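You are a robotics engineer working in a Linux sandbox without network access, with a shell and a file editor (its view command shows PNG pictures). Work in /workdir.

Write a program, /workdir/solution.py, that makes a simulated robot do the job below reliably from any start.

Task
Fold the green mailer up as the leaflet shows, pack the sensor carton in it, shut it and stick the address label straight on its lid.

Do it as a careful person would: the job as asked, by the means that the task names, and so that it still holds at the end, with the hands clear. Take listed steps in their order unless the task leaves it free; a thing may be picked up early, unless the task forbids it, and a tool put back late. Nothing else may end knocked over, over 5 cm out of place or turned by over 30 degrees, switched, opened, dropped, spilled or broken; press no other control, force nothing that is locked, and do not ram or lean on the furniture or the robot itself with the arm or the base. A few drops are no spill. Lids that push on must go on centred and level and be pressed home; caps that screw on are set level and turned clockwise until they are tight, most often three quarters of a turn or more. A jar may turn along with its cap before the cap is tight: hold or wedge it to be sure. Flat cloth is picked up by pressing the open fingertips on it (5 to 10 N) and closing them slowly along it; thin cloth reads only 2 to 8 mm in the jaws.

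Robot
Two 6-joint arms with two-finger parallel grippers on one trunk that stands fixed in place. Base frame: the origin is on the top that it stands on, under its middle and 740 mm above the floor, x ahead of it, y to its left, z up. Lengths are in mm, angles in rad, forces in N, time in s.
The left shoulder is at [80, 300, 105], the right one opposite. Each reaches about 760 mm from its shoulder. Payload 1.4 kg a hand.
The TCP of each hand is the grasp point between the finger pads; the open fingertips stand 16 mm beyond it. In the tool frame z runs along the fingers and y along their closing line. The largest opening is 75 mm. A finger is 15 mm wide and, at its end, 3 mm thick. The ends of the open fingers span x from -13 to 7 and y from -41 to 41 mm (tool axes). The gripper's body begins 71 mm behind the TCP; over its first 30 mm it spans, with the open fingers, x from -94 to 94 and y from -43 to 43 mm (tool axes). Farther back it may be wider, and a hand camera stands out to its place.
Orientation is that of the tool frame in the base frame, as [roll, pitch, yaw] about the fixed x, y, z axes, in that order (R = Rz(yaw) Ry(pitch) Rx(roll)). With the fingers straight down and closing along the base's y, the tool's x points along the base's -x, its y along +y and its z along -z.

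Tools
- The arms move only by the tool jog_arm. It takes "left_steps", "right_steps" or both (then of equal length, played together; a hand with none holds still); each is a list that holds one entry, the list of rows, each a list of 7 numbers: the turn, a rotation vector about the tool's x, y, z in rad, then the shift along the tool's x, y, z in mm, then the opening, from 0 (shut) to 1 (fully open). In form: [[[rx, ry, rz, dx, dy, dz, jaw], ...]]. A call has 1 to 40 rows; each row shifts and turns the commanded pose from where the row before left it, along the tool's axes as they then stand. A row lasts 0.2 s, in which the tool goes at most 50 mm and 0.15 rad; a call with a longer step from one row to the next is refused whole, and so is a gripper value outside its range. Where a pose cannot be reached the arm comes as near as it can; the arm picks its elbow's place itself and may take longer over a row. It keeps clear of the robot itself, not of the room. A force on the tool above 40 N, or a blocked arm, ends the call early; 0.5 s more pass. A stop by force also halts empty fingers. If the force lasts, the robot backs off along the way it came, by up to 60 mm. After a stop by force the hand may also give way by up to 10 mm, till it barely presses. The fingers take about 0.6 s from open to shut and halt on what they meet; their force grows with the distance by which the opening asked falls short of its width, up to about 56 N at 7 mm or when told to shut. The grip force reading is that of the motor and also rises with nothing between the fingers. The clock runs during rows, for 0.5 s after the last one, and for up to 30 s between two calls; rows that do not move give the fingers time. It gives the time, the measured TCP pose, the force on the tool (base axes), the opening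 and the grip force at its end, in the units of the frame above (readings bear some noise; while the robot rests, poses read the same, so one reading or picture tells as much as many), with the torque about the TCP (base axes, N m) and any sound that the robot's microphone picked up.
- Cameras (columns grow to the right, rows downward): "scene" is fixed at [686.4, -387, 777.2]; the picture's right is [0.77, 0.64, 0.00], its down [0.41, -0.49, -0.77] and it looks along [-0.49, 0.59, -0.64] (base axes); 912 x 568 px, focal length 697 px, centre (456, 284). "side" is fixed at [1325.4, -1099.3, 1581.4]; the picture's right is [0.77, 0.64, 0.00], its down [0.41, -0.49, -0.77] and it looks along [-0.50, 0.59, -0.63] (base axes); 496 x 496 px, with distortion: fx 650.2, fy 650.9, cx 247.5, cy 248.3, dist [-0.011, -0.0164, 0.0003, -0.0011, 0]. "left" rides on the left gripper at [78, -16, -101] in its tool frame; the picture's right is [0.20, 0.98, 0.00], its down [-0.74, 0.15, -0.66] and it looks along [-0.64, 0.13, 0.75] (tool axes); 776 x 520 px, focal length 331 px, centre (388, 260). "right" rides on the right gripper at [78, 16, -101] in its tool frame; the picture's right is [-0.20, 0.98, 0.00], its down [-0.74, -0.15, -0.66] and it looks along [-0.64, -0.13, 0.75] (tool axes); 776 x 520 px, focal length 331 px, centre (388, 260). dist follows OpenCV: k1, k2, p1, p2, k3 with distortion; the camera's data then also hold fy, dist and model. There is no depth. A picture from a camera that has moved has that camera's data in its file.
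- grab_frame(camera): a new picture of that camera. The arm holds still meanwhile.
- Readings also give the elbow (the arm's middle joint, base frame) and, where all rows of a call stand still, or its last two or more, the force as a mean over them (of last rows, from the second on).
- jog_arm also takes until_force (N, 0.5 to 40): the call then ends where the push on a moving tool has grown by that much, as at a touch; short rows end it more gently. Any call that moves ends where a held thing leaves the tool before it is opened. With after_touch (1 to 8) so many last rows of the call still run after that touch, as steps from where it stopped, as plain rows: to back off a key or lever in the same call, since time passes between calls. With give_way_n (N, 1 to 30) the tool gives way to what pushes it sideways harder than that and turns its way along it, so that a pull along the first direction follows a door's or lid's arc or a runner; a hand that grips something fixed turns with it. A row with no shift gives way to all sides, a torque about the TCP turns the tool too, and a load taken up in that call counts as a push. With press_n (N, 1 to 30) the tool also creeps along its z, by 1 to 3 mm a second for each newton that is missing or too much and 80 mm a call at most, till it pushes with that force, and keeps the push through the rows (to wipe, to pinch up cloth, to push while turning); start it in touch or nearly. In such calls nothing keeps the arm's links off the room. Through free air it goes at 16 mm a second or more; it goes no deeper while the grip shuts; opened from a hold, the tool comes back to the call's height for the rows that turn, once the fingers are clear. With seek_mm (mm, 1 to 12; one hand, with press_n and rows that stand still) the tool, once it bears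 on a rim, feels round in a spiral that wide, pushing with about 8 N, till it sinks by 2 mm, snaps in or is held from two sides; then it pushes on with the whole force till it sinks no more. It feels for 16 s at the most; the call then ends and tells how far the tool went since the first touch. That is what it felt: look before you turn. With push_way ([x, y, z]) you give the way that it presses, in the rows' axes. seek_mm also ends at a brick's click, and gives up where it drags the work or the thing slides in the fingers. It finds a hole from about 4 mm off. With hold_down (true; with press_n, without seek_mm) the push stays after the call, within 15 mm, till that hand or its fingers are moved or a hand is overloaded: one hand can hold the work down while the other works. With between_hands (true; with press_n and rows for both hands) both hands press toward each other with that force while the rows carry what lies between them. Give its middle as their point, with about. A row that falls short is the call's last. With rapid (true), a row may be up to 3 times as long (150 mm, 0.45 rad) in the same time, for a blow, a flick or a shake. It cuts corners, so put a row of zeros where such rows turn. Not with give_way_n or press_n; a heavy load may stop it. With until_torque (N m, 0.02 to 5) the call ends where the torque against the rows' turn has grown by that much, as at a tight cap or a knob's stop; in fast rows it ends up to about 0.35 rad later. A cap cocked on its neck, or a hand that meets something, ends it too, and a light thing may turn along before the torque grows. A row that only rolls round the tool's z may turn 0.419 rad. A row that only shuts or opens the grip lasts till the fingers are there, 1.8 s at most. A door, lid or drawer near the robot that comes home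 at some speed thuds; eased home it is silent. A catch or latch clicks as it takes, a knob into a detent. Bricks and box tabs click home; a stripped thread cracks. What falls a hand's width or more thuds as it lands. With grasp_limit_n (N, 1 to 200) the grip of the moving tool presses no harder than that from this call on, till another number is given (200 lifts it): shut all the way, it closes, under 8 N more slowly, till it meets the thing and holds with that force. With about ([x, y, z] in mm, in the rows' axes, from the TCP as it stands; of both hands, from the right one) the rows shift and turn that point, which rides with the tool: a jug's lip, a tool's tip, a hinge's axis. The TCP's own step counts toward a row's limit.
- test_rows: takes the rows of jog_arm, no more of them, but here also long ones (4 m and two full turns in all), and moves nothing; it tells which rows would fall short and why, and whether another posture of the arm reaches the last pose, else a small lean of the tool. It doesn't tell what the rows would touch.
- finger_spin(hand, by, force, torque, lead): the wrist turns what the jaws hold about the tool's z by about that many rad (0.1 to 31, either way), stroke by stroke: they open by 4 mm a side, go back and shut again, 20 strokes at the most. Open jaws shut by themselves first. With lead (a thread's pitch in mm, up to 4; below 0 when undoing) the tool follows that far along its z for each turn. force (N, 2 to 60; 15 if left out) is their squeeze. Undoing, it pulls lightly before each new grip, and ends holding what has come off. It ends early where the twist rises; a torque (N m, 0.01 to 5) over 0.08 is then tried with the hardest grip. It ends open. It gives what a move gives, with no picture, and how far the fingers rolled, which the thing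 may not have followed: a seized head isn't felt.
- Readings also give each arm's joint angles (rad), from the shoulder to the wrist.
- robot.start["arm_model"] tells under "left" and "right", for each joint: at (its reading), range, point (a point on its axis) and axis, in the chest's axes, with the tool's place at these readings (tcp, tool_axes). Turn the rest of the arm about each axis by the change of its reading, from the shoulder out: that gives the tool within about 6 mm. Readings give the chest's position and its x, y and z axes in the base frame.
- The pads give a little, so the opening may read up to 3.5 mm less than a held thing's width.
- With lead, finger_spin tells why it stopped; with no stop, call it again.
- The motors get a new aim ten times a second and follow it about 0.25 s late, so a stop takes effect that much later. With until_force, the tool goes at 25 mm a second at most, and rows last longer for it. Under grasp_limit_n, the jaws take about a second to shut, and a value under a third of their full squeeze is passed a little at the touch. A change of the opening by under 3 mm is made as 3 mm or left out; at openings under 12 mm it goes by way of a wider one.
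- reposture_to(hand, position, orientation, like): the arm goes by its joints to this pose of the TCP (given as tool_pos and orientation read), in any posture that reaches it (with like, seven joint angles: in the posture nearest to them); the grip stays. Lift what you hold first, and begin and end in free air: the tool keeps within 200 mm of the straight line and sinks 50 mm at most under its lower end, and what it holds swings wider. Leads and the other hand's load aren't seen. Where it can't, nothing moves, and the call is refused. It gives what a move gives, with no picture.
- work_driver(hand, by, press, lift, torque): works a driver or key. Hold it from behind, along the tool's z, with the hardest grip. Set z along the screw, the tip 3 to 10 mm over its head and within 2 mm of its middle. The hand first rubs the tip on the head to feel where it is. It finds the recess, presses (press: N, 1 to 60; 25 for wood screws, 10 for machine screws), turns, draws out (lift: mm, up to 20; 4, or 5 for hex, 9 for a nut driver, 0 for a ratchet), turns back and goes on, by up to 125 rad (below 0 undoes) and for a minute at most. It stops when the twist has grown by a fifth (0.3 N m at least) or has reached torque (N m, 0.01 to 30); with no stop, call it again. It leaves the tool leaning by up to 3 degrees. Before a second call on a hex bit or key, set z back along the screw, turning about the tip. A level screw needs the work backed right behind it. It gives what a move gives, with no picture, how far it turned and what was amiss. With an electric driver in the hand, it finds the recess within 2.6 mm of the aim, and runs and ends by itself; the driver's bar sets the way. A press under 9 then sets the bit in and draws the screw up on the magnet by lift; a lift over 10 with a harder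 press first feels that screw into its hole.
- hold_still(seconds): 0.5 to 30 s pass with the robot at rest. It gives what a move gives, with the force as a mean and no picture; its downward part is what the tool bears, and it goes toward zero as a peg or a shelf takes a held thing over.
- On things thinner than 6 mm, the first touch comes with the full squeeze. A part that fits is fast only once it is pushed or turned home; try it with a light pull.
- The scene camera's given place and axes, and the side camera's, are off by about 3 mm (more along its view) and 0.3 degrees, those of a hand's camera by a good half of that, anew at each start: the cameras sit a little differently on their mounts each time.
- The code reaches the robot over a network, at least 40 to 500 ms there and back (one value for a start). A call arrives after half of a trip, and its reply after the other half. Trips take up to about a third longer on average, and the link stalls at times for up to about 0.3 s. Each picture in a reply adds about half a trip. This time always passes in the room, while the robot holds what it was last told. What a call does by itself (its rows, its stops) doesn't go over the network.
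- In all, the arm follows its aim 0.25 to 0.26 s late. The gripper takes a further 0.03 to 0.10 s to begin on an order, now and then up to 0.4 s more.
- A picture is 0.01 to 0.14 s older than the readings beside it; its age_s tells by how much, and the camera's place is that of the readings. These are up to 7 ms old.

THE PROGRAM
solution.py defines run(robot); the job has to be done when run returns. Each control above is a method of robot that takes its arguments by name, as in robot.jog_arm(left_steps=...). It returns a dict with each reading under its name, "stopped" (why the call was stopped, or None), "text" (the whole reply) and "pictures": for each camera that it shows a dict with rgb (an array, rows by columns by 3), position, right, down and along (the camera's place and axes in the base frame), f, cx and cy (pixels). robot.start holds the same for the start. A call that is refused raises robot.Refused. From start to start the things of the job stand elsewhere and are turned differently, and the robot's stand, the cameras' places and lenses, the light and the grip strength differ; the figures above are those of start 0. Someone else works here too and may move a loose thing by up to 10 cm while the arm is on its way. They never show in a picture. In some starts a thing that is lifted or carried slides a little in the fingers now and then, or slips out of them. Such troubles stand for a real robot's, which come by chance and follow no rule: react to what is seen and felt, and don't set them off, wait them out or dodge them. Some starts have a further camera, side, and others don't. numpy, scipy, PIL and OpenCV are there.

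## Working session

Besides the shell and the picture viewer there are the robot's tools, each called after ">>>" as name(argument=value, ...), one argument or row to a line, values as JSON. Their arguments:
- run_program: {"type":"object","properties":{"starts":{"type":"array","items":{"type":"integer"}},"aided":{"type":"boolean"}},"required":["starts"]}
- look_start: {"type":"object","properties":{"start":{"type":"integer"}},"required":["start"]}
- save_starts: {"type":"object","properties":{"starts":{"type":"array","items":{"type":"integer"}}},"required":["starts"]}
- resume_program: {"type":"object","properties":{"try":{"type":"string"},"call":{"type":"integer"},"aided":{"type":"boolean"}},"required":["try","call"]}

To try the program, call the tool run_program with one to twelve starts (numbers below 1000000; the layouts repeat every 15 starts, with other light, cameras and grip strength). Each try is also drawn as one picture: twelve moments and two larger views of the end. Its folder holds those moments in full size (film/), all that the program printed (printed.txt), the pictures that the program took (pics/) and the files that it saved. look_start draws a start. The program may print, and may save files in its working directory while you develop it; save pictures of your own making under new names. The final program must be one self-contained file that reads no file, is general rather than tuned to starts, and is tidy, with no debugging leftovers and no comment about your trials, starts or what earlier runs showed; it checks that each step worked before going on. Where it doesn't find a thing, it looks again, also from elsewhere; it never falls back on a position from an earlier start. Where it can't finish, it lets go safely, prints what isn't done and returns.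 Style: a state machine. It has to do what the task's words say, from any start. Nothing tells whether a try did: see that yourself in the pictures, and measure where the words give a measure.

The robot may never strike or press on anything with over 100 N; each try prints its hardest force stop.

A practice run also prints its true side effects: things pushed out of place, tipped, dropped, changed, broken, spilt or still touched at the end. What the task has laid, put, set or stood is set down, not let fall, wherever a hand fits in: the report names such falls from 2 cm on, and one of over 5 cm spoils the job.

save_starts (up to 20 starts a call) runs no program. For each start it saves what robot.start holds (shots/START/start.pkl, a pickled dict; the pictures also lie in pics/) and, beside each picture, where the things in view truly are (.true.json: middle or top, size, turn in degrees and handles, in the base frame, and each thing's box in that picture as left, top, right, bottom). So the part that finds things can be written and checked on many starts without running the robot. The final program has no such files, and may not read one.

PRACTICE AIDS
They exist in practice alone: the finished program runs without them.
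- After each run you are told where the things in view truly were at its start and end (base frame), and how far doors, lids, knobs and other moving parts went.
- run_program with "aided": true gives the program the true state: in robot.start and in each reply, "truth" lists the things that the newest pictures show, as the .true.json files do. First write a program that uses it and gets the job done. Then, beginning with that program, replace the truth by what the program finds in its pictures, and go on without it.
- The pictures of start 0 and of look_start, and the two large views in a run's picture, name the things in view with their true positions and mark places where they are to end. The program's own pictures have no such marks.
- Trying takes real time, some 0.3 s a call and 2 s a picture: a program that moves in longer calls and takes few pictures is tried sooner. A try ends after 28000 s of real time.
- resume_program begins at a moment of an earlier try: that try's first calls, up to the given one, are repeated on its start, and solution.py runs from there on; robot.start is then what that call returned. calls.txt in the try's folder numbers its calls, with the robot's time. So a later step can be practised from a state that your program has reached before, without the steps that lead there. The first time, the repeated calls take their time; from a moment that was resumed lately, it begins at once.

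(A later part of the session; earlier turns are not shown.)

View /workdir/v/m0.png

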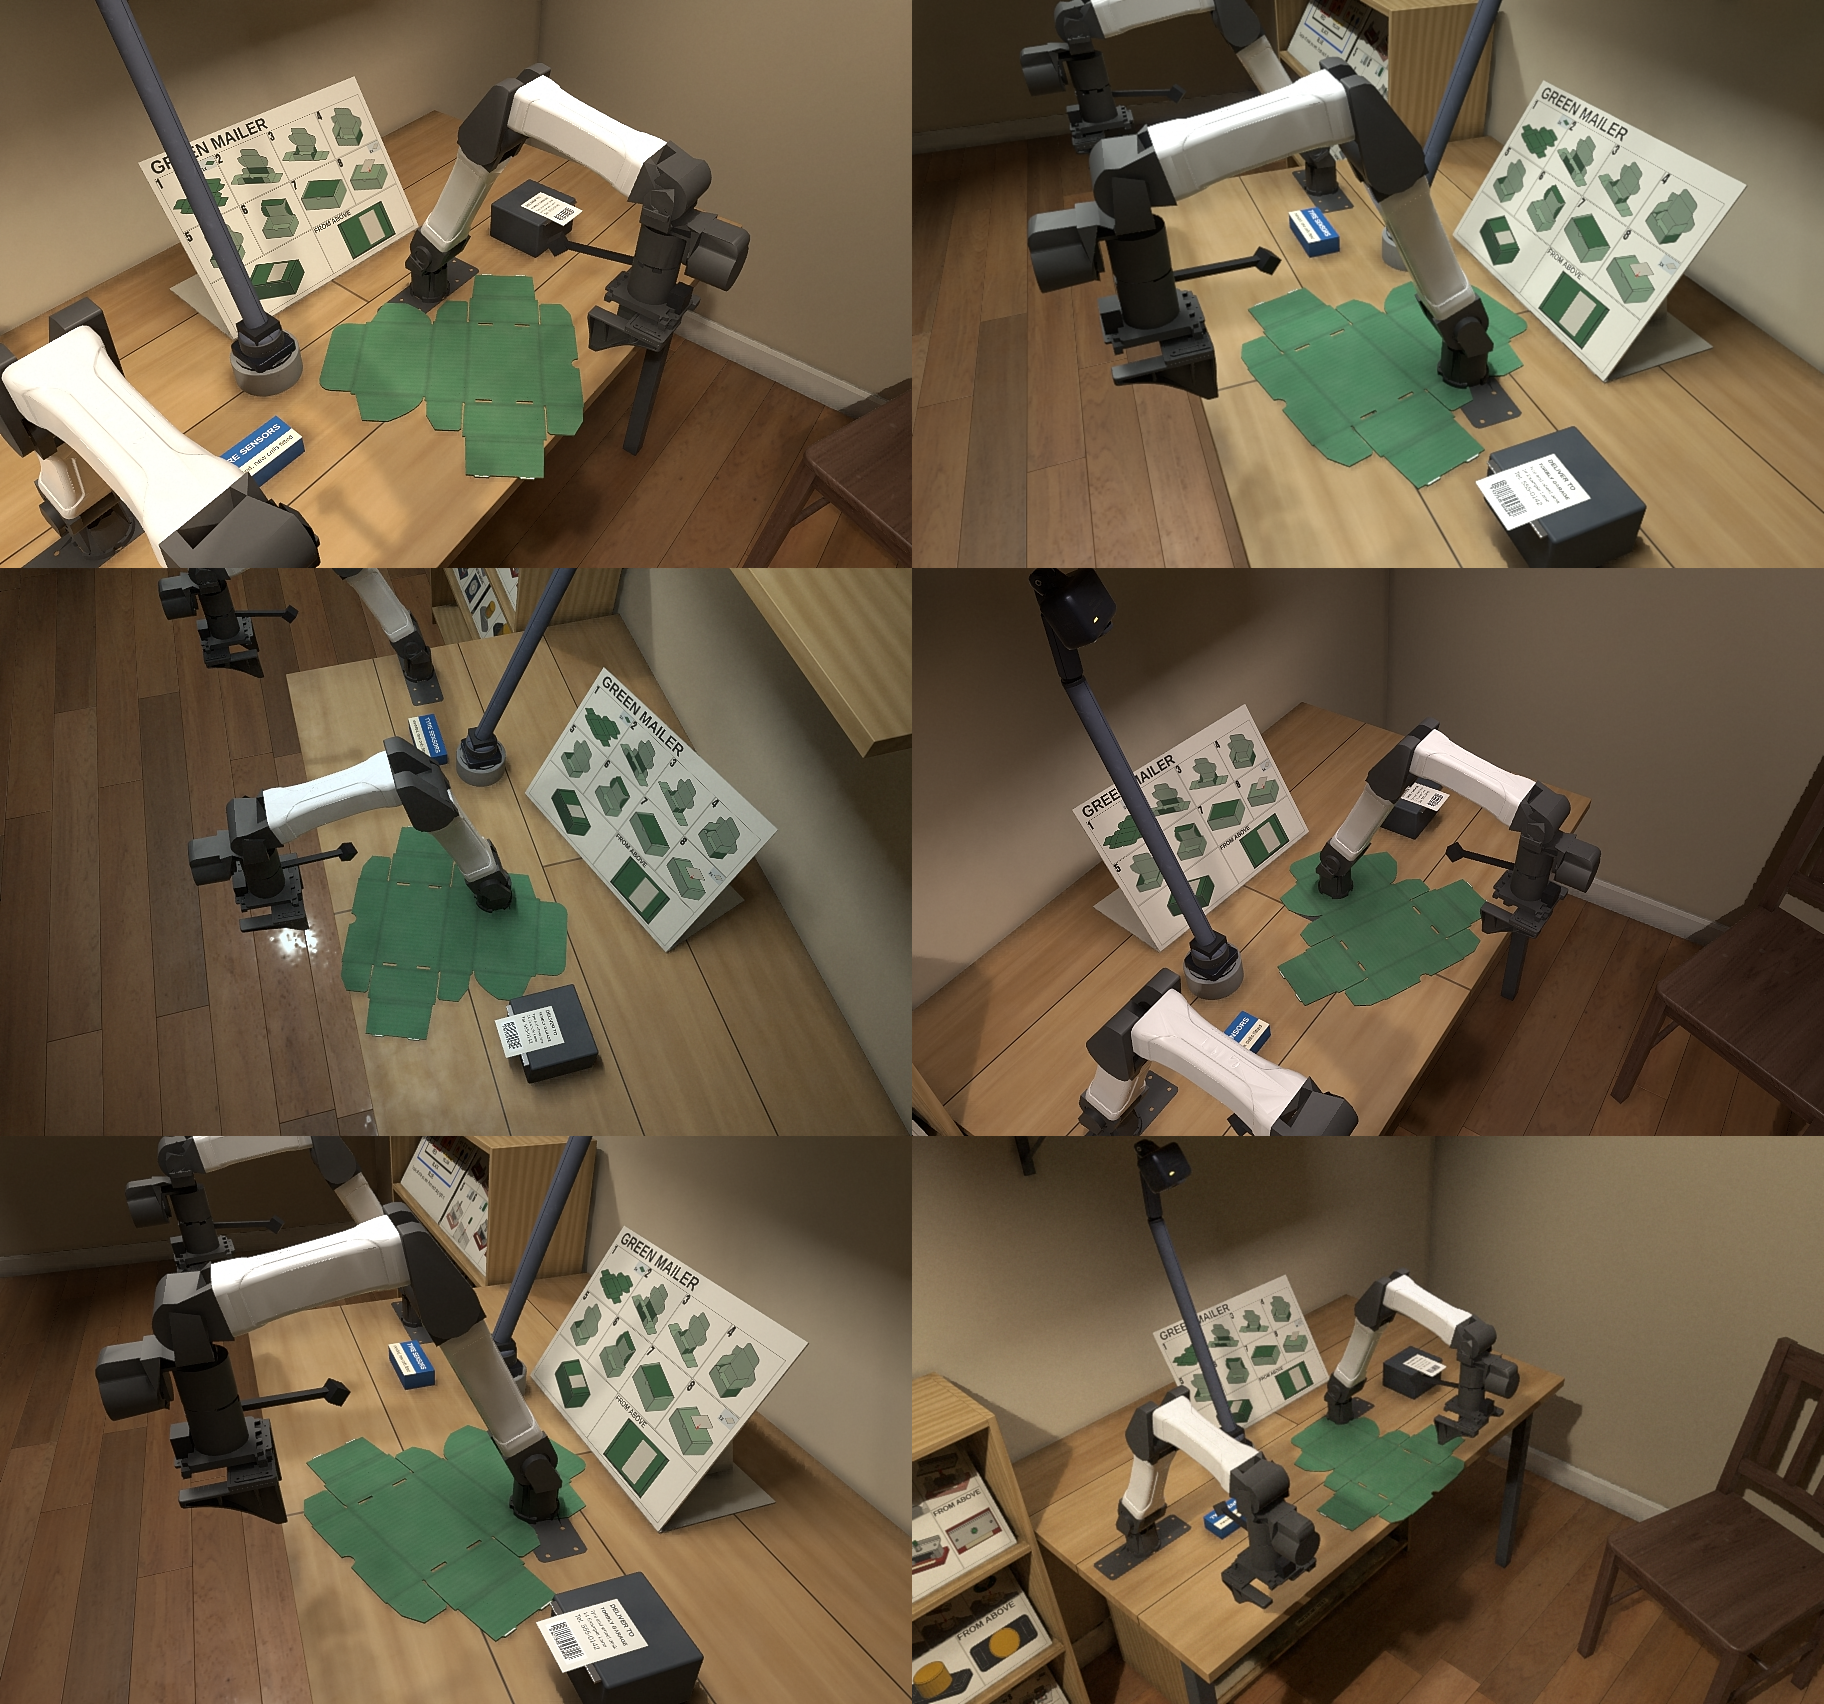

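View /workdir/v/m1.png

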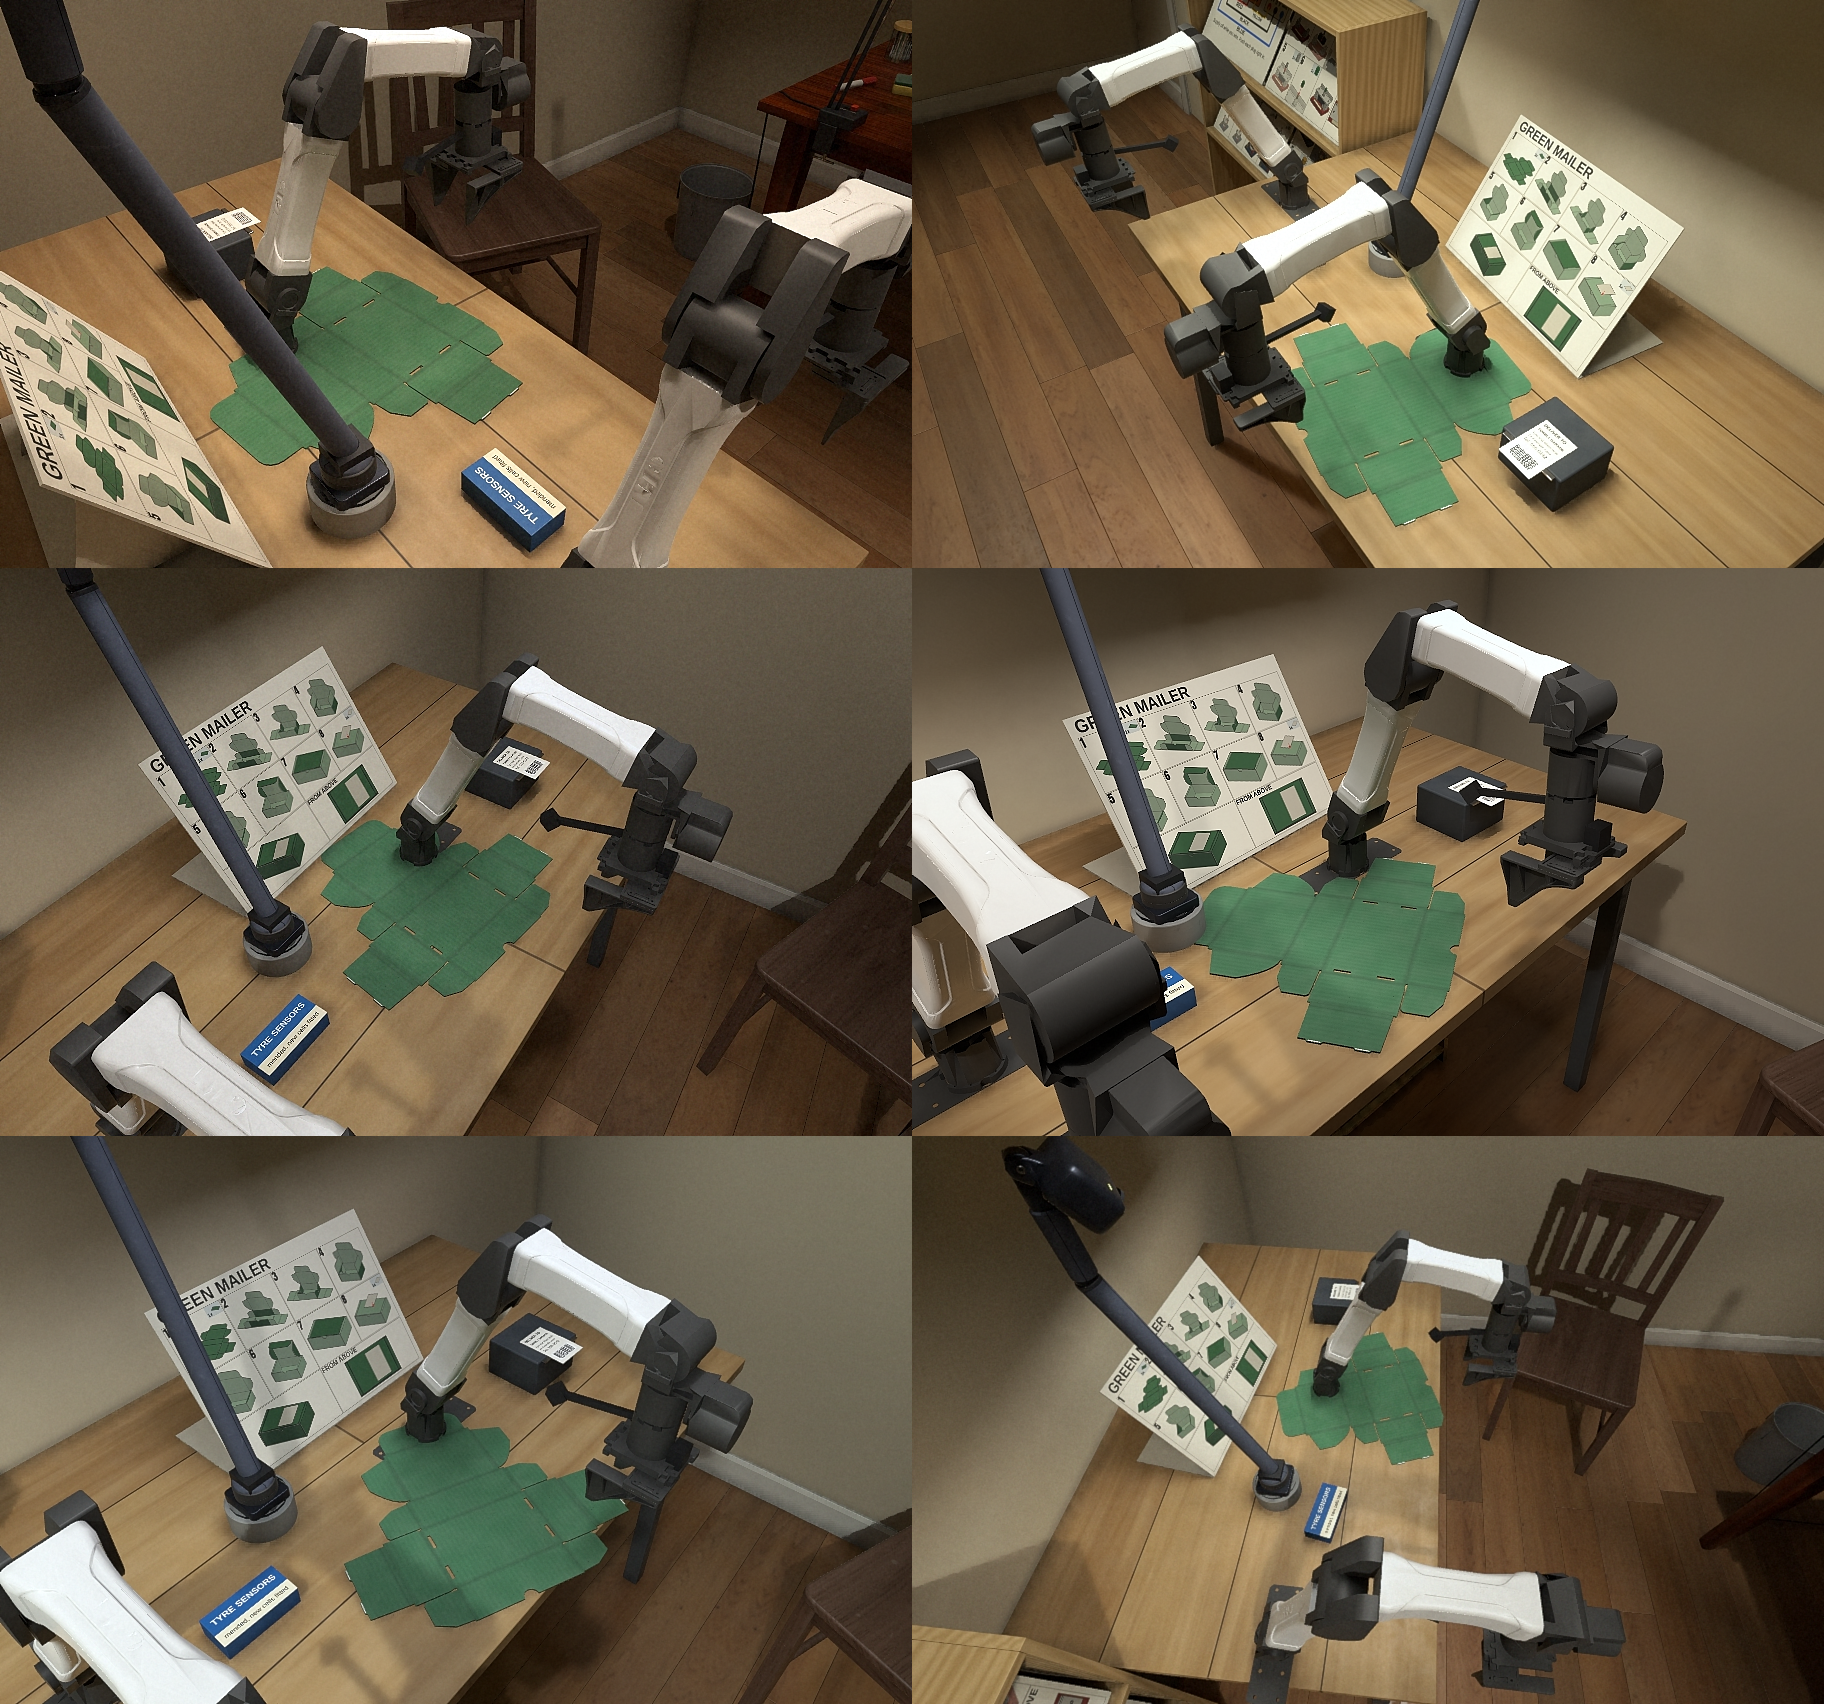

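View /workdir/v/m2.png

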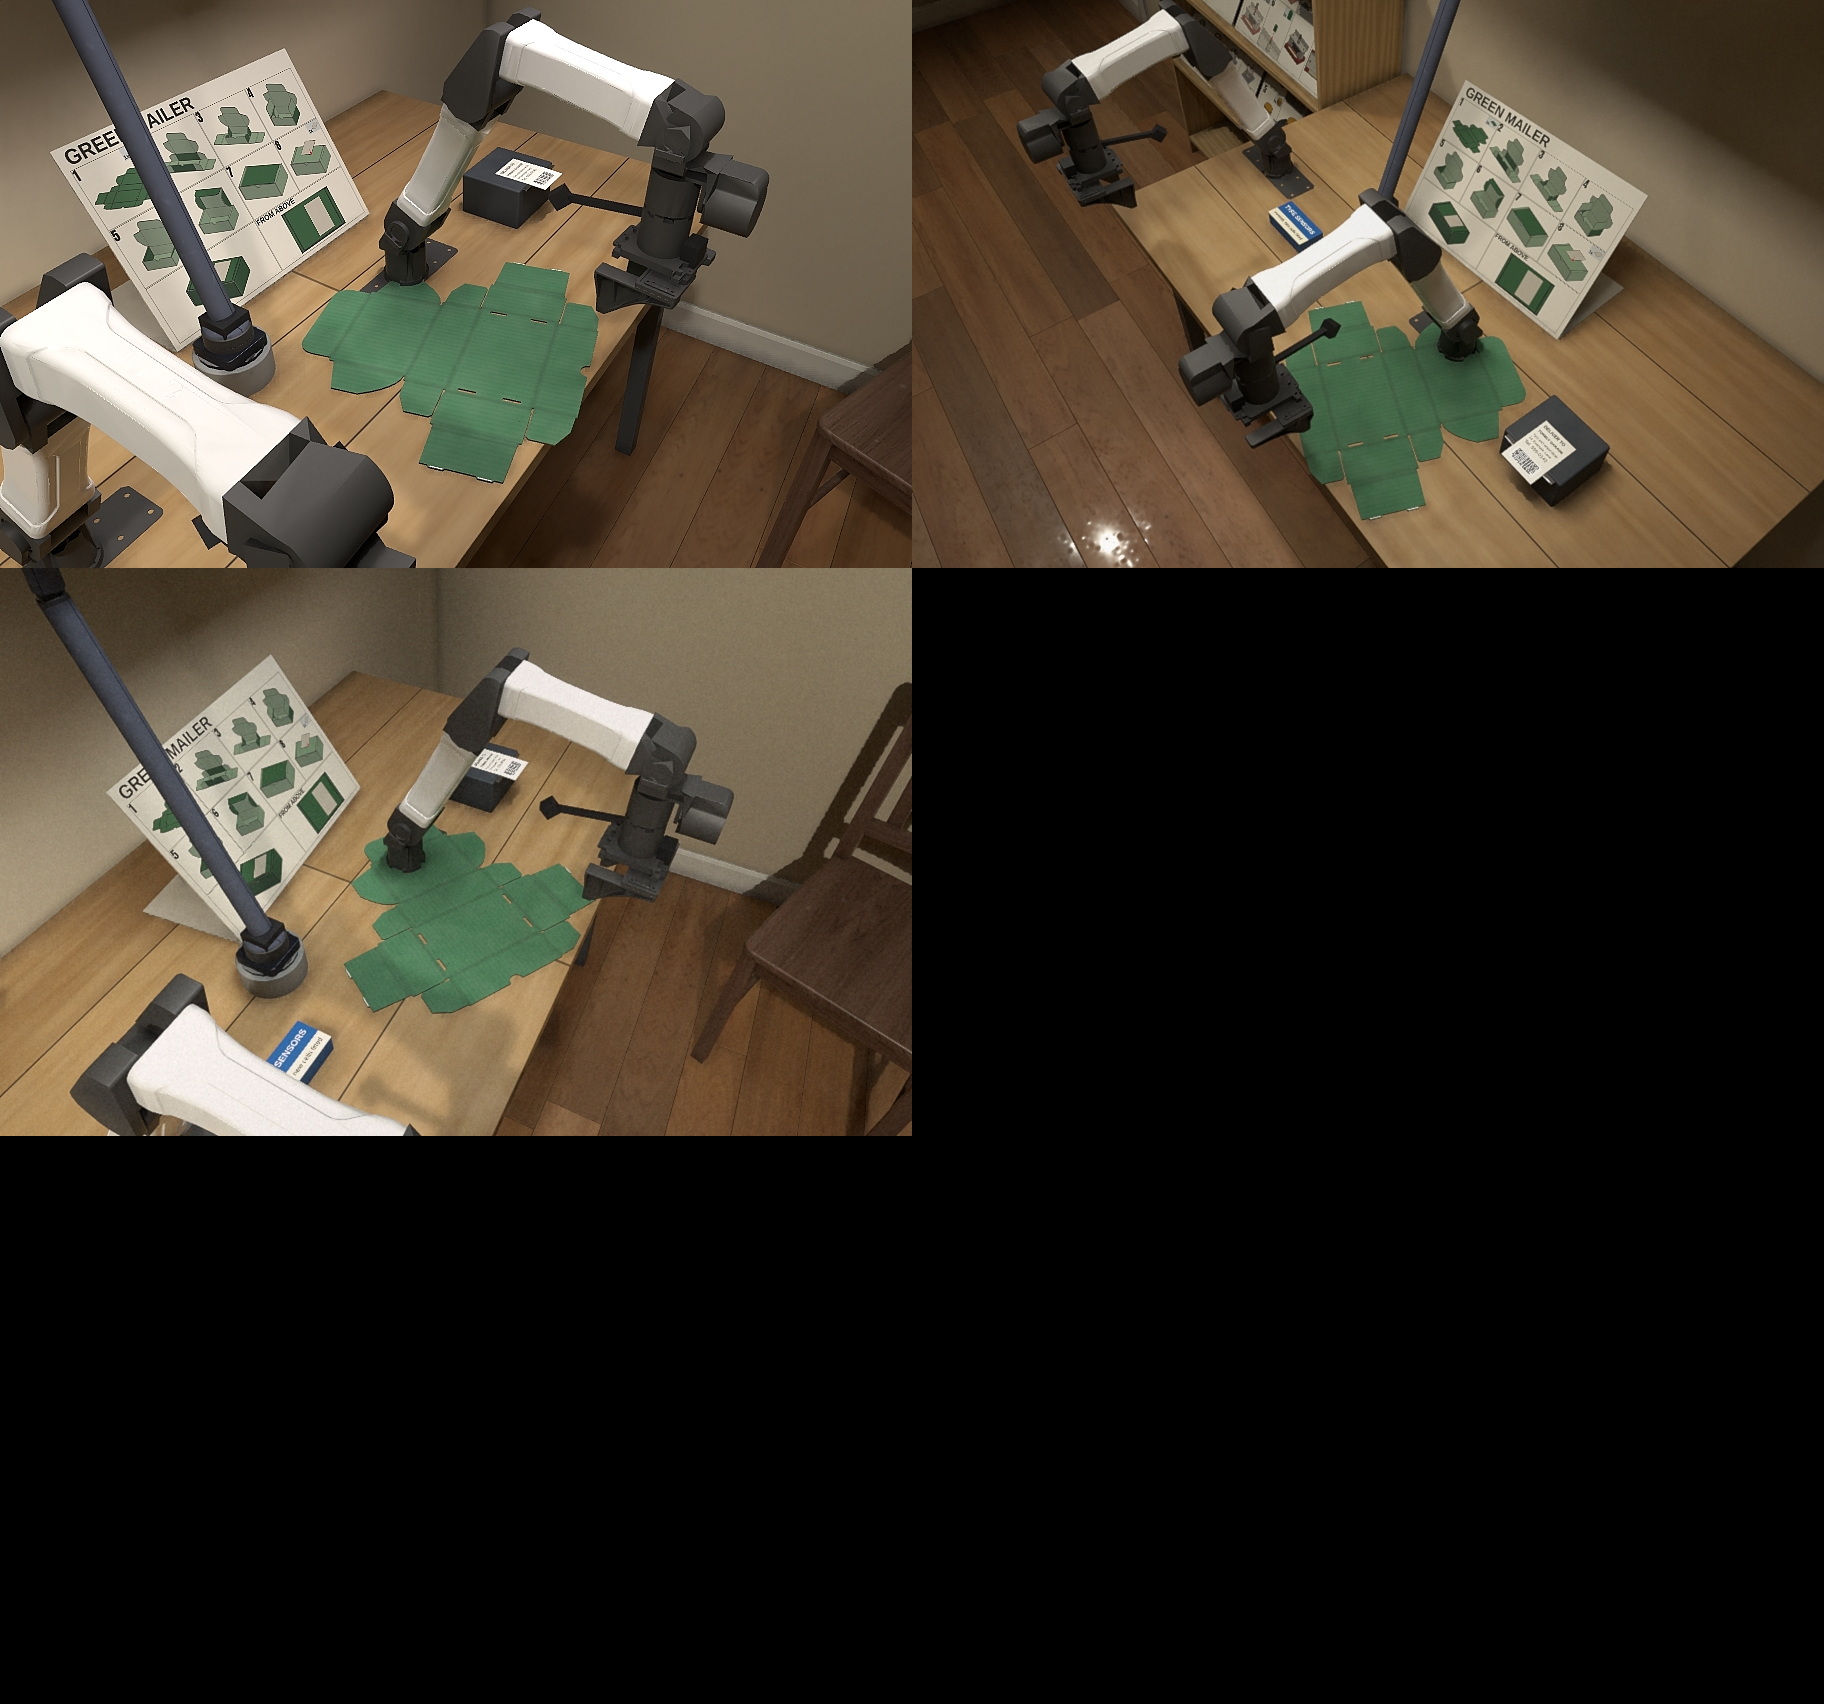

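```bash
cd /workdir; python3 -c "
import json,pickle
import numpy as np
np.set_printoptions(precision=0,suppress=True)
for s in range(15):
    T={}
    for c in ['scene','side','left','right']:
        try:
            for t in json.load(open(f'shots/{s}/pics/000_{c}.true.json'))['things']: T[t['name']]=t
        except Exception as e: print('no',c)
    d=pickle.load(open(f'shots/{s}/start.pkl','rb'))
    print(s,d['pictures']['scene']['position'],d['pictures']['scene']['f'],d['pictures']['left']['f'],d['left_tool_pos'],d['right_tool_pos'],d['chest position'])
    for n in ['green mailer','sensor carton','address label']:
        t=T.get(n,{}); print('   ',n,t.get('centre'),t.get('size'),t.get('yaw'),t.get('tilt'),t.get('foot_top_z'))
    print('   ',[n for n in T if n not in ['green mailer','sensor carton','address label'] and not n.startswith('green mailer ')], len(T))
allT={}
for s in range(15):
    for c in ['scene','side','left','right']:
        for t in json.load(open(f'shots/{s}/pics/000_{c}.true.json'))['things']: allT.setdefault(t['name'],[]).append(s)
for k,v in allT.items(): print(k,sorted(set(v)))
"
python3 -c "
from PIL import Image
im=Image.open('/workdir/shots/4/pics/000_scene.png').crop((530,80,910,410)).resize((1520,1320),Image.LANCZOS); im.save('/workdir/v/leaf.png')
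"
```

```text
0 [ 686. -387.  777.] 696.7 331.4 [396.1, 296.5, 117.0] [395.8, -296.9, 122.4] [-0.0, -0.0, 104.9]
    green mailer [261.0, 243.0, 2.0] [176.0, 113.0, 3.0] 127.0 0 [0.0, 3.0]
    sensor carton [125.0, -120.0, 16.0] [115.0, 56.0, 32.0] 89.0 0 [0.0, 32.0]
    address label [138.0, 550.0, 75.0] [62.0, 94.0, 0.0] 89.0 0 [74.0, 76.0]
    [] 16
1 [447. 926. 639.] 704.9 331.4 [396.4, 296.3, 117.3] [396.8, -296.6, 122.1] [-0.1, 0.2, 105.0]
    green mailer [199.0, 242.0, 2.0] [176.0, 113.0, 3.0] 103.0 0 [0.0, 3.0]
    sensor carton [136.0, -116.0, 16.0] [115.0, 56.0, 32.0] 91.0 0 [0.0, 32.0]
    address label [124.0, 554.0, 75.0] [62.0, 94.0, 0.0] 91.0 0 [74.0, 76.0]
    [] 16
2 [ 306.  974. 1260.] 780.3 331.4 [394.5, 296.6, 120.5] [396.0, -296.4, 123.4] [-0.0, -0.0, 105.0]
    green mailer [215.0, 319.0, 2.0] [176.0, 113.0, 3.0] 69.0 0 [0.0, 3.0]
    sensor carton [91.0, -84.0, 16.0] [115.0, 56.0, 32.0] 90.0 0 [0.0, 32.0]
    address label [87.0, 586.0, 75.0] [62.0, 94.0, 0.0] 90.0 0 [74.0, 76.0]
    [] 16
3 [ 687. -611. 1102.] 780.3 331.4 [396.9, 296.7, 117.0] [396.2, -296.4, 122.4] [-0.0, 0.1, 105.0]
    green mailer [219.0, 241.0, 2.0] [176.0, 113.0, 3.0] 64.0 0 [0.0, 3.0]
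    sensor carton [130.0, -105.0, 16.0] [115.0, 56.0, 32.0] 91.0 0 [0.0, 32.0]
    address label [112.0, 565.0, 75.0] [62.0, 94.0, 0.0] 91.0 0 [74.0, 76.0]
    [] 16
4 [391. 940. 652.] 680.5 331.4 [396.8, 297.0, 117.6] [397.7, -296.9, 122.2] [-0.1, 0.1, 105.0]
    green mailer [223.0, 279.0, 2.0] [176.0, 113.0, 3.0] 112.0 0 [0.0, 3.0]
    sensor carton [127.0, -106.0, 16.0] [115.0, 56.0, 32.0] 90.0 0 [0.0, 32.0]
    address label [119.0, 564.0, 75.0] [62.0, 94.0, 0.0] 90.0 0 [74.0, 76.0]
    [] 16
5 [1153. -889. 1125.] 780.3 331.4 [393.2, 296.7, 116.8] [396.3, -296.6, 122.1] [0.2, 0.1, 105.1]
    green mailer [305.0, 215.0, 2.0] [176.0, 113.0, 3.0] 90.0 0 [0.0, 3.0]
    sensor carton [142.0, -128.0, 16.0] [115.0, 56.0, 32.0] 90.0 0 [0.0, 32.0]
    address label [141.0, 542.0, 75.0] [62.0, 94.0, 0.0] 90.0 0 [74.0, 76.0]
    [] 16
6 [-251. -497.  729.] 740.3 331.4 [396.4, 296.7, 116.9] [396.5, -296.5, 121.8] [-0.1, 0.0, 105.0]
    green mailer [209.0, 215.0, 2.0] [176.0, 113.0, 3.0] 98.0 0 [0.0, 3.0]
    sensor carton [138.0, -123.0, 16.0] [115.0, 56.0, 32.0] 91.0 0 [0.0, 32.0]
    address label [119.0, 547.0, 75.0] [62.0, 94.0, 0.0] 91.0 0 [74.0, 76.0]
    [] 16
7 [ 719. 1005.  971.] 780.3 331.4 [398.2, 296.5, 116.3] [397.2, -296.6, 121.7] [0.3, 0.1, 105.0]
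    green mailer [259.0, 301.0, 2.0] [176.0, 113.0, 3.0] 81.0 0 [0.0, 3.0]
    sensor carton [145.0, -125.0, 16.0] [115.0, 56.0, 32.0] 91.0 0 [0.0, 32.0]
    address label [127.0, 544.0, 75.0] [62.0, 94.0, 0.0] 91.0 0 [74.0, 76.0]
    [] 16
8 [ 572. -383.  857.] 658.1 331.4 [396.9, 296.5, 116.9] [396.5, -296.7, 122.3] [-0.1, -0.1, 104.9]
    green mailer [192.0, 220.0, 2.0] [176.0, 113.0, 3.0] 81.0 0 [0.0, 3.0]
    sensor carton [122.0, -114.0, 16.0] [115.0, 56.0, 32.0] 89.0 0 [0.0, 32.0]
    address label [130.0, 556.0, 75.0] [62.0, 94.0, 0.0] 89.0 0 [74.0, 76.0]
    [] 16
9 [ 786. -412.  648.] 732.2 331.4 [398.3, 296.2, 124.4] [396.8, -296.9, 122.4] [-0.1, 0.2, 104.9]
    green mailer [227.0, 192.0, 2.0] [176.0, 113.0, 3.0] 120.0 0 [0.0, 3.0]
    sensor carton [126.0, -121.0, 16.0] [115.0, 56.0, 32.0] 89.0 0 [0.0, 32.0]
    address label [138.0, 549.0, 75.0] [62.0, 94.0, 0.0] 89.0 0 [74.0, 76.0]
    [] 16
10 [ 671. -354.  824.] 710.2 331.4 [397.2, 296.2, 116.8] [396.9, -296.5, 121.8] [-0.0, 0.1, 105.1]
    green mailer [287.0, 187.0, 2.0] [176.0, 113.0, 3.0] 66.0 0 [0.0, 3.0]
    sensor carton [126.0, -119.0, 16.0] [115.0, 56.0, 32.0] 89.0 0 [0.0, 32.0]
    address label [140.0, 551.0, 75.0] [62.0, 94.0, 0.0] 89.0 0 [74.0, 76.0]
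    [] 16
11 [ 244. -452.  923.] 466.8 331.4 [397.0, 296.5, 116.6] [396.9, -296.9, 122.0] [0.1, 0.0, 105.0]
    green mailer [216.0, 303.0, 2.0] [176.0, 113.0, 3.0] 111.0 0 [0.0, 3.0]
    sensor carton [114.0, -47.0, 16.0] [115.0, 56.0, 32.0] 79.0 0 [0.0, 32.0]
    address label [84.0, 590.0, 75.0] [62.0, 94.0, 0.0] 89.0 0 [74.0, 76.0]
    [] 16
12 [ 654. -472.  722.] 780.3 331.4 [397.0, 296.7, 116.8] [396.6, -296.7, 122.1] [0.0, 0.2, 105.1]
    green mailer [282.0, 221.0, 2.0] [176.0, 113.0, 3.0] 106.0 0 [0.0, 3.0]
    sensor carton [138.0, -110.0, 16.0] [115.0, 56.0, 32.0] 90.0 0 [0.0, 32.0]
    address label [129.0, 560.0, 75.0] [62.0, 94.0, 0.0] 90.0 0 [74.0, 76.0]
    [] 16
13 [ 682.  872. 1128.] 780.3 331.4 [396.5, 296.7, 117.6] [395.0, -296.8, 122.9] [0.1, -0.2, 105.0]
    green mailer [262.0, 288.0, 2.0] [176.0, 113.0, 3.0] 68.0 0 [0.0, 3.0]
    sensor carton [134.0, -110.0, 16.0] [115.0, 56.0, 32.0] 90.0 0 [0.0, 32.0]
    address label [129.0, 560.0, 75.0] [62.0, 94.0, 0.0] 90.0 0 [74.0, 76.0]
    [] 16
14 [ 522. -433.  842.] 672.8 331.4 [397.3, 296.8, 118.3] [394.7, -296.6, 124.1] [-0.2, 0.2, 104.9]
    green mailer [241.0, 208.0, 2.0] [176.0, 113.0, 3.0] 58.0 0 [0.0, 3.0]
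    sensor carton [125.0, -127.0, 16.0] [115.0, 56.0, 32.0] 89.0 0 [0.0, 32.0]
    address label [131.0, 543.0, 75.0] [62.0, 94.0, 0.0] 89.0 0 [74.0, 76.0]
    [] 16
green mailer [0, 1, 2, 3, 4, 5, 6, 7, 8, 9, 10, 11, 12, 13, 14]
sensor carton [0, 1, 2, 3, 4, 5, 6, 7, 8, 9, 10, 11, 12, 13, 14]
green mailer inside [0, 1, 2, 3, 4, 5, 6, 7, 8, 9, 10, 11, 12, 13, 14]
address label [0, 1, 2, 3, 4, 5, 6, 7, 8, 9, 10, 11, 12, 13, 14]
green mailer front wall [0, 1, 2, 3, 4, 5, 6, 7, 8, 9, 10, 11, 12, 13, 14]
green mailer left front ear [0, 1, 2, 3, 4, 5, 6, 7, 8, 9, 10, 11, 12, 13, 14]
green mailer right front ear [0, 1, 2, 3, 4, 5, 6, 7, 8, 9, 10, 11, 12, 13, 14]
green mailer left outer wall [0, 1, 2, 3, 4, 5, 6, 7, 8, 9, 10, 11, 12, 13, 14]
green mailer left wall top [0, 1, 2, 3, 4, 5, 6, 7, 8, 9, 11, 12, 13]
green mailer left inner wall [0, 1, 2, 4, 6, 7, 8, 9, 11, 12, 13]
green mailer right outer wall [0, 1, 2, 3, 4, 5, 6, 7, 8, 9, 10, 11, 12, 13, 14]
green mailer back wall [0, 1, 2, 3, 4, 5, 6, 7, 8, 9, 10, 11, 12, 13, 14]
green mailer left back ear [0, 1, 2, 3, 4, 5, 6, 7, 8, 9, 10, 11, 12, 13, 14]
green mailer right wall top [0, 1, 2, 3, 4, 5, 6, 7, 8, 9, 10, 11, 12, 13, 14]
green mailer right inner wall [0, 1, 2, 3, 4, 5, 6, 7, 8, 9, 10, 11, 12, 13, 14]
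green mailer right back ear [0, 1, 2, 3, 4, 5, 6, 7, 8, 9, 10, 11, 12, 13, 14]
green mailer right lid wing [3, 5, 10, 14]
green mailer lid [10, 14]
```

View /workdir/v/leaf.png

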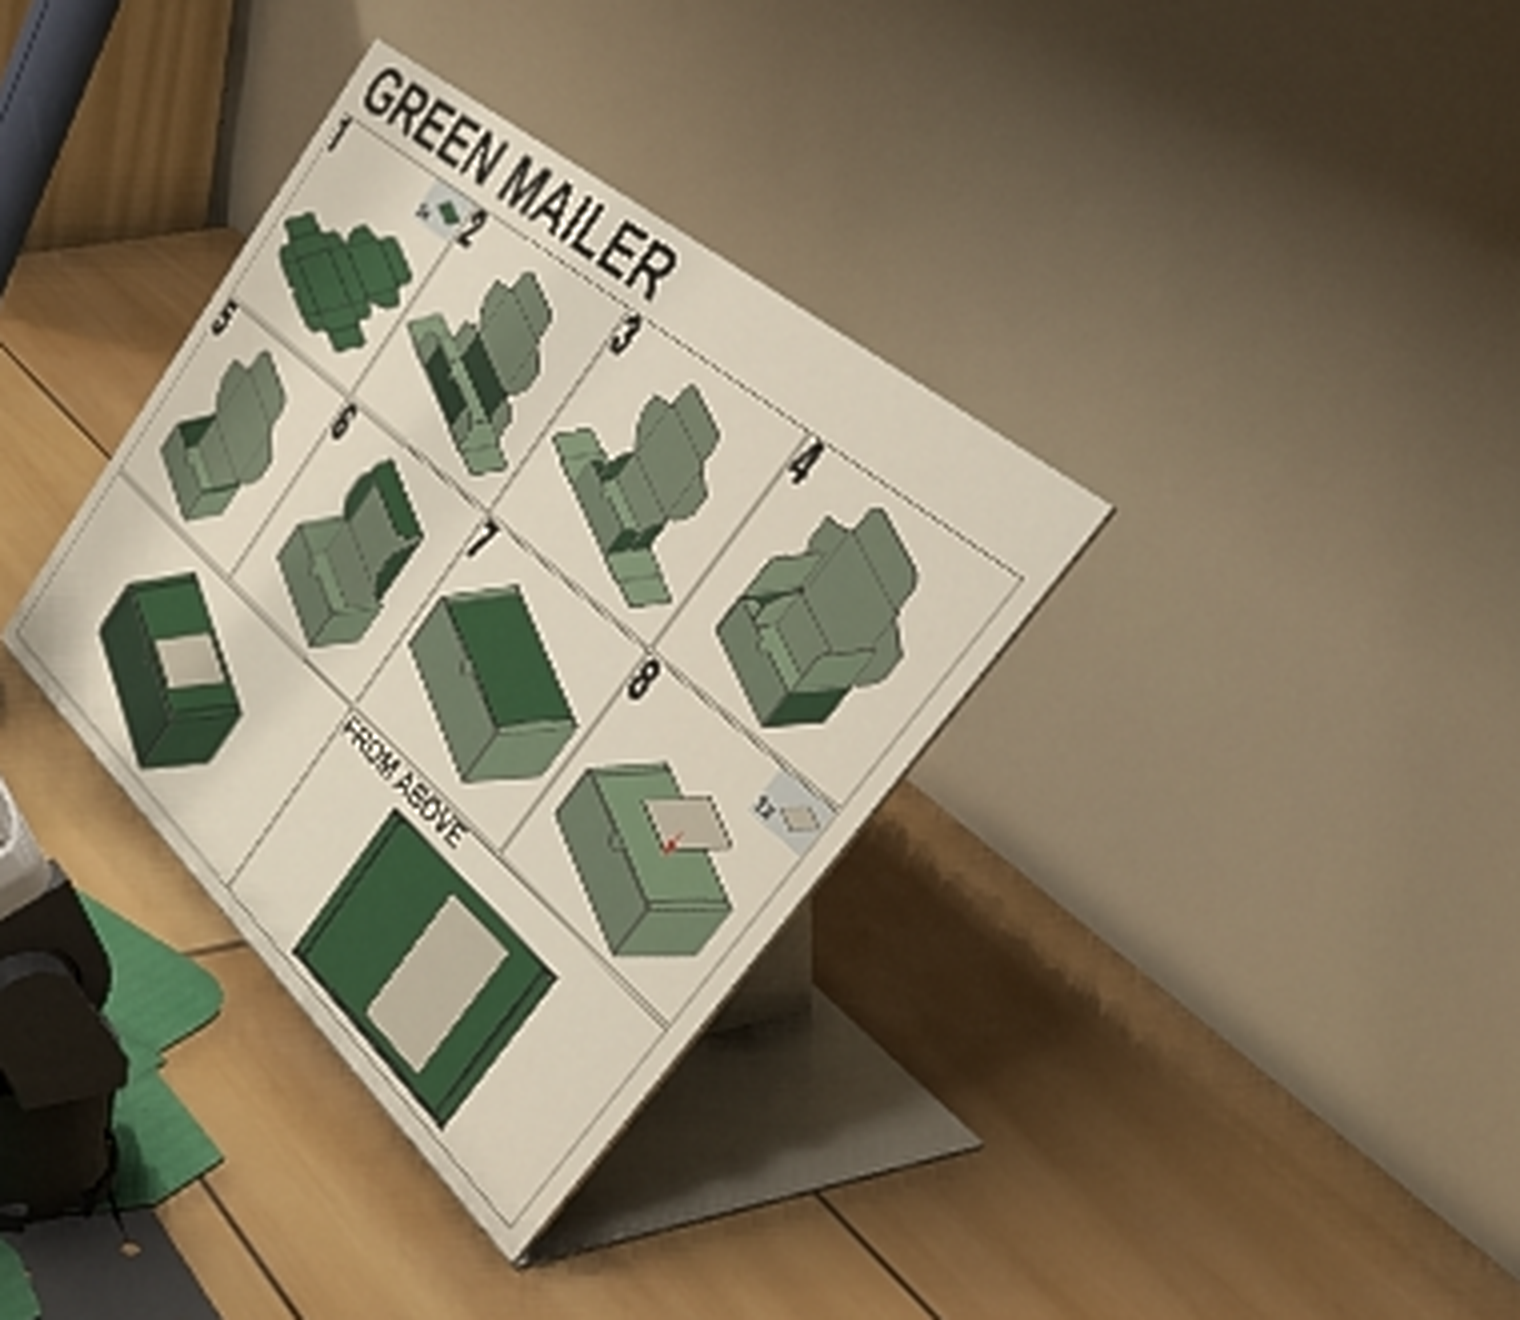

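```bash
cd /workdir; cat > v/rect.py <<'E'
import cv2,numpy as np
Q={4:[(624,90),(808,207),(660,396),(531,240)],
1:[(630,80),(836,185),(693,381),(540,238)],
12:[(51,151),(285,48),(369,213),(171,351)],
9:[(151,151),(363,86),(421,230),(236,337)],
7:[(610,115),(771,224),(667,377),(538,243)],
2:[(604,99),(777,263),(668,384),(526,225)]}
Q[4]=[(530+377/4,80+40/4),(530+1113/4,80+508/4),(530+520/4,80+1266/4),(530+5/4,80+640/4)]
M=np.zeros((3*600,2*850,3),np.uint8)
for i,(s,q) in enumerate(Q.items()):
    im=cv2.imread(f'shots/{s}/pics/000_scene.png')
    H=cv2.getPerspectiveTransform(np.float32(q),np.float32([(0,0),(850,0),(850,600),(0,600)]))
    M[(i//2)*600:(i//2+1)*600,(i%2)*850:(i%2+1)*850]=cv2.warpPerspective(im,H,(850,600),flags=cv2.INTER_LANCZOS4)
cv2.imwrite('v/leaf.png',M)
E
python3 v/rect.py; python3 -c "
import json
for s in [10]:
  for c in ['scene','side','left']:
    for t in json.load(open(f'/workdir/shots/{s}/pics/000_{c}.true.json'))['things']:
        if c=='scene' or 'lid' in t['name']: print(c,t)
"
```

```text
scene {'name': 'green mailer', 'centre': [287.0, 187.0, 2.0], 'size': [176.0, 113.0, 3.0], 'yaw': 66.0, 'tilt': 0, 'foot_top_z': [0.0, 3.0], 'box': [420, 354, 564, 453]}
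scene {'name': 'sensor carton', 'centre': [126.0, -119.0, 16.0], 'size': [115.0, 56.0, 32.0], 'yaw': 89.0, 'tilt': 0, 'foot_top_z': [0.0, 32.0], 'box': [199, 429, 301, 524]}
scene {'name': 'green mailer inside', 'top': [283.0, 189.0, 3.0], 'size': [132.0, 86.0], 'yaw': 66.0}
scene {'name': 'address label', 'centre': [140.0, 551.0, 75.0], 'size': [62.0, 94.0, 0.0], 'yaw': 89.0, 'tilt': 0, 'foot_top_z': [74.0, 76.0], 'box': [520, 191, 583, 228]}
scene {'name': 'green mailer right front ear', 'centre': [408.0, 254.0, 2.0], 'handles': [[412.0, 274.0, 2.0]], 'moves': 'turns', 'axis': [0.92, -0.4, 0.0], 'pivot': [400.0, 231.0, 2.0], 'now': -0.0, 'shut_open': [90.0, 0.0], 'box': [563, 396, 608, 435]}
scene {'name': 'green mailer right wall top', 'centre': [347.0, 325.0, 2.0], 'moves': 'turns', 'axis': [0.92, -0.4, 0.0], 'pivot': [345.0, 322.0, 2.0], 'now': 0.0, 'shut_open': [90.0, 0.0], 'box': [557, 342, 599, 391]}
scene {'name': 'green mailer right outer wall', 'centre': [334.0, 295.0, 2.0], 'moves': 'turns', 'axis': [0.92, -0.4, 0.0], 'pivot': [322.0, 268.0, 2.0], 'now': -0.0, 'shut_open': [90.0, 0.0], 'box': [524, 341, 598, 406]}
scene {'name': 'green mailer right inner wall', 'centre': [359.0, 354.0, 2.0], 'handles': [[368.0, 373.0, 2.0]], 'moves': 'turns', 'axis': [0.92, -0.4, 0.0], 'pivot': [348.0, 328.0, 2.0], 'now': 0.0, 'shut_open': [90.0, 0.0], 'box': [560, 333, 629, 389]}
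scene {'name': 'green mailer front wall', 'centre': [365.0, 153.0, 2.0], 'moves': 'turns', 'axis': [-0.4, -0.92, 0.0], 'pivot': [338.0, 165.0, 2.0], 'now': 0.0, 'shut_open': [90.0, 0.0], 'box': [457, 407, 585, 486]}
scene {'name': 'green mailer right back ear', 'centre': [253.0, 322.0, 2.0], 'handles': [[265.0, 338.0, 2.0]], 'moves': 'turns', 'axis': [0.92, -0.4, 0.0], 'pivot': [242.0, 300.0, 2.0], 'now': 0.0, 'shut_open': [90.0, 0.0], 'box': [504, 327, 548, 354]}
scene {'name': 'green mailer back wall', 'centre': [208.0, 222.0, 2.0], 'moves': 'turns', 'axis': [0.4, 0.92, 0.0], 'pivot': [235.0, 210.0, 2.0], 'now': -0.0, 'shut_open': [90.0, 0.0], 'box': [406, 331, 522, 394]}
scene {'name': 'green mailer right lid wing', 'centre': [170.0, 346.0, 2.0], 'handles': [[167.0, 368.0, 2.0]], 'moves': 'turns', 'axis': [0.92, -0.4, 0.0], 'pivot': [164.0, 325.0, 2.0], 'now': 0.0, 'shut_open': [90.0, 0.0], 'box': [470, 291, 510, 332]}
scene {'name': 'green mailer left front ear', 'centre': [320.0, 53.0, 2.0], 'handles': [[308.0, 37.0, 2.0]], 'moves': 'turns', 'axis': [-0.92, 0.4, 0.0], 'pivot': [332.0, 75.0, 2.0], 'now': -0.0, 'shut_open': [90.0, 0.0], 'box': [424, 453, 476, 492]}
scene {'name': 'green mailer left outer wall', 'centre': [240.0, 80.0, 2.0], 'moves': 'turns', 'axis': [-0.92, 0.4, 0.0], 'pivot': [251.0, 107.0, 2.0], 'now': -0.0, 'shut_open': [90.0, 0.0], 'box': [383, 395, 455, 471]}
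scene {'name': 'green mailer lid', 'centre': [131.0, 255.0, 2.0], 'moves': 'turns', 'axis': [0.4, 0.92, 0.0], 'pivot': [182.0, 233.0, 2.0], 'now': -0.0, 'shut_open': [90.0, 0.0], 'box': [383, 291, 499, 365]}
scene {'name': 'green mailer left back ear', 'centre': [166.0, 121.0, 2.0], 'handles': [[161.0, 101.0, 2.0]], 'moves': 'turns', 'axis': [-0.92, 0.4, 0.0], 'pivot': [174.0, 144.0, 2.0], 'now': 0.0, 'shut_open': [90.0, 0.0], 'box': [379, 368, 421, 405]}
side {'name': 'green mailer right lid wing', 'centre': [170.0, 346.0, 2.0], 'handles': [[167.0, 368.0, 2.0]], 'moves': 'turns', 'axis': [0.92, -0.4, 0.0], 'pivot': [164.0, 325.0, 2.0], 'now': 0.0, 'shut_open': [90.0, 0.0], 'box': [246, 250, 268, 274]}
side {'name': 'green mailer lid', 'centre': [131.0, 255.0, 2.0], 'moves': 'turns', 'axis': [0.4, 0.92, 0.0], 'pivot': [182.0, 233.0, 2.0], 'now': -0.0, 'shut_open': [90.0, 0.0], 'box': [198, 250, 261, 293]}
left {'name': 'green mailer right lid wing', 'centre': [170.0, 346.0, 2.0], 'handles': [[167.0, 368.0, 2.0]], 'moves': 'turns', 'axis': [0.92, -0.4, 0.0], 'pivot': [164.0, 325.0, 2.0], 'now': 0.0, 'shut_open': [90.0, 0.0]}
left {'name': 'green mailer lid', 'centre': [131.0, 255.0, 2.0], 'moves': 'turns', 'axis': [0.4, 0.92, 0.0], 'pivot': [182.0, 233.0, 2.0], 'now': -0.0, 'shut_open': [90.0, 0.0]}
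```

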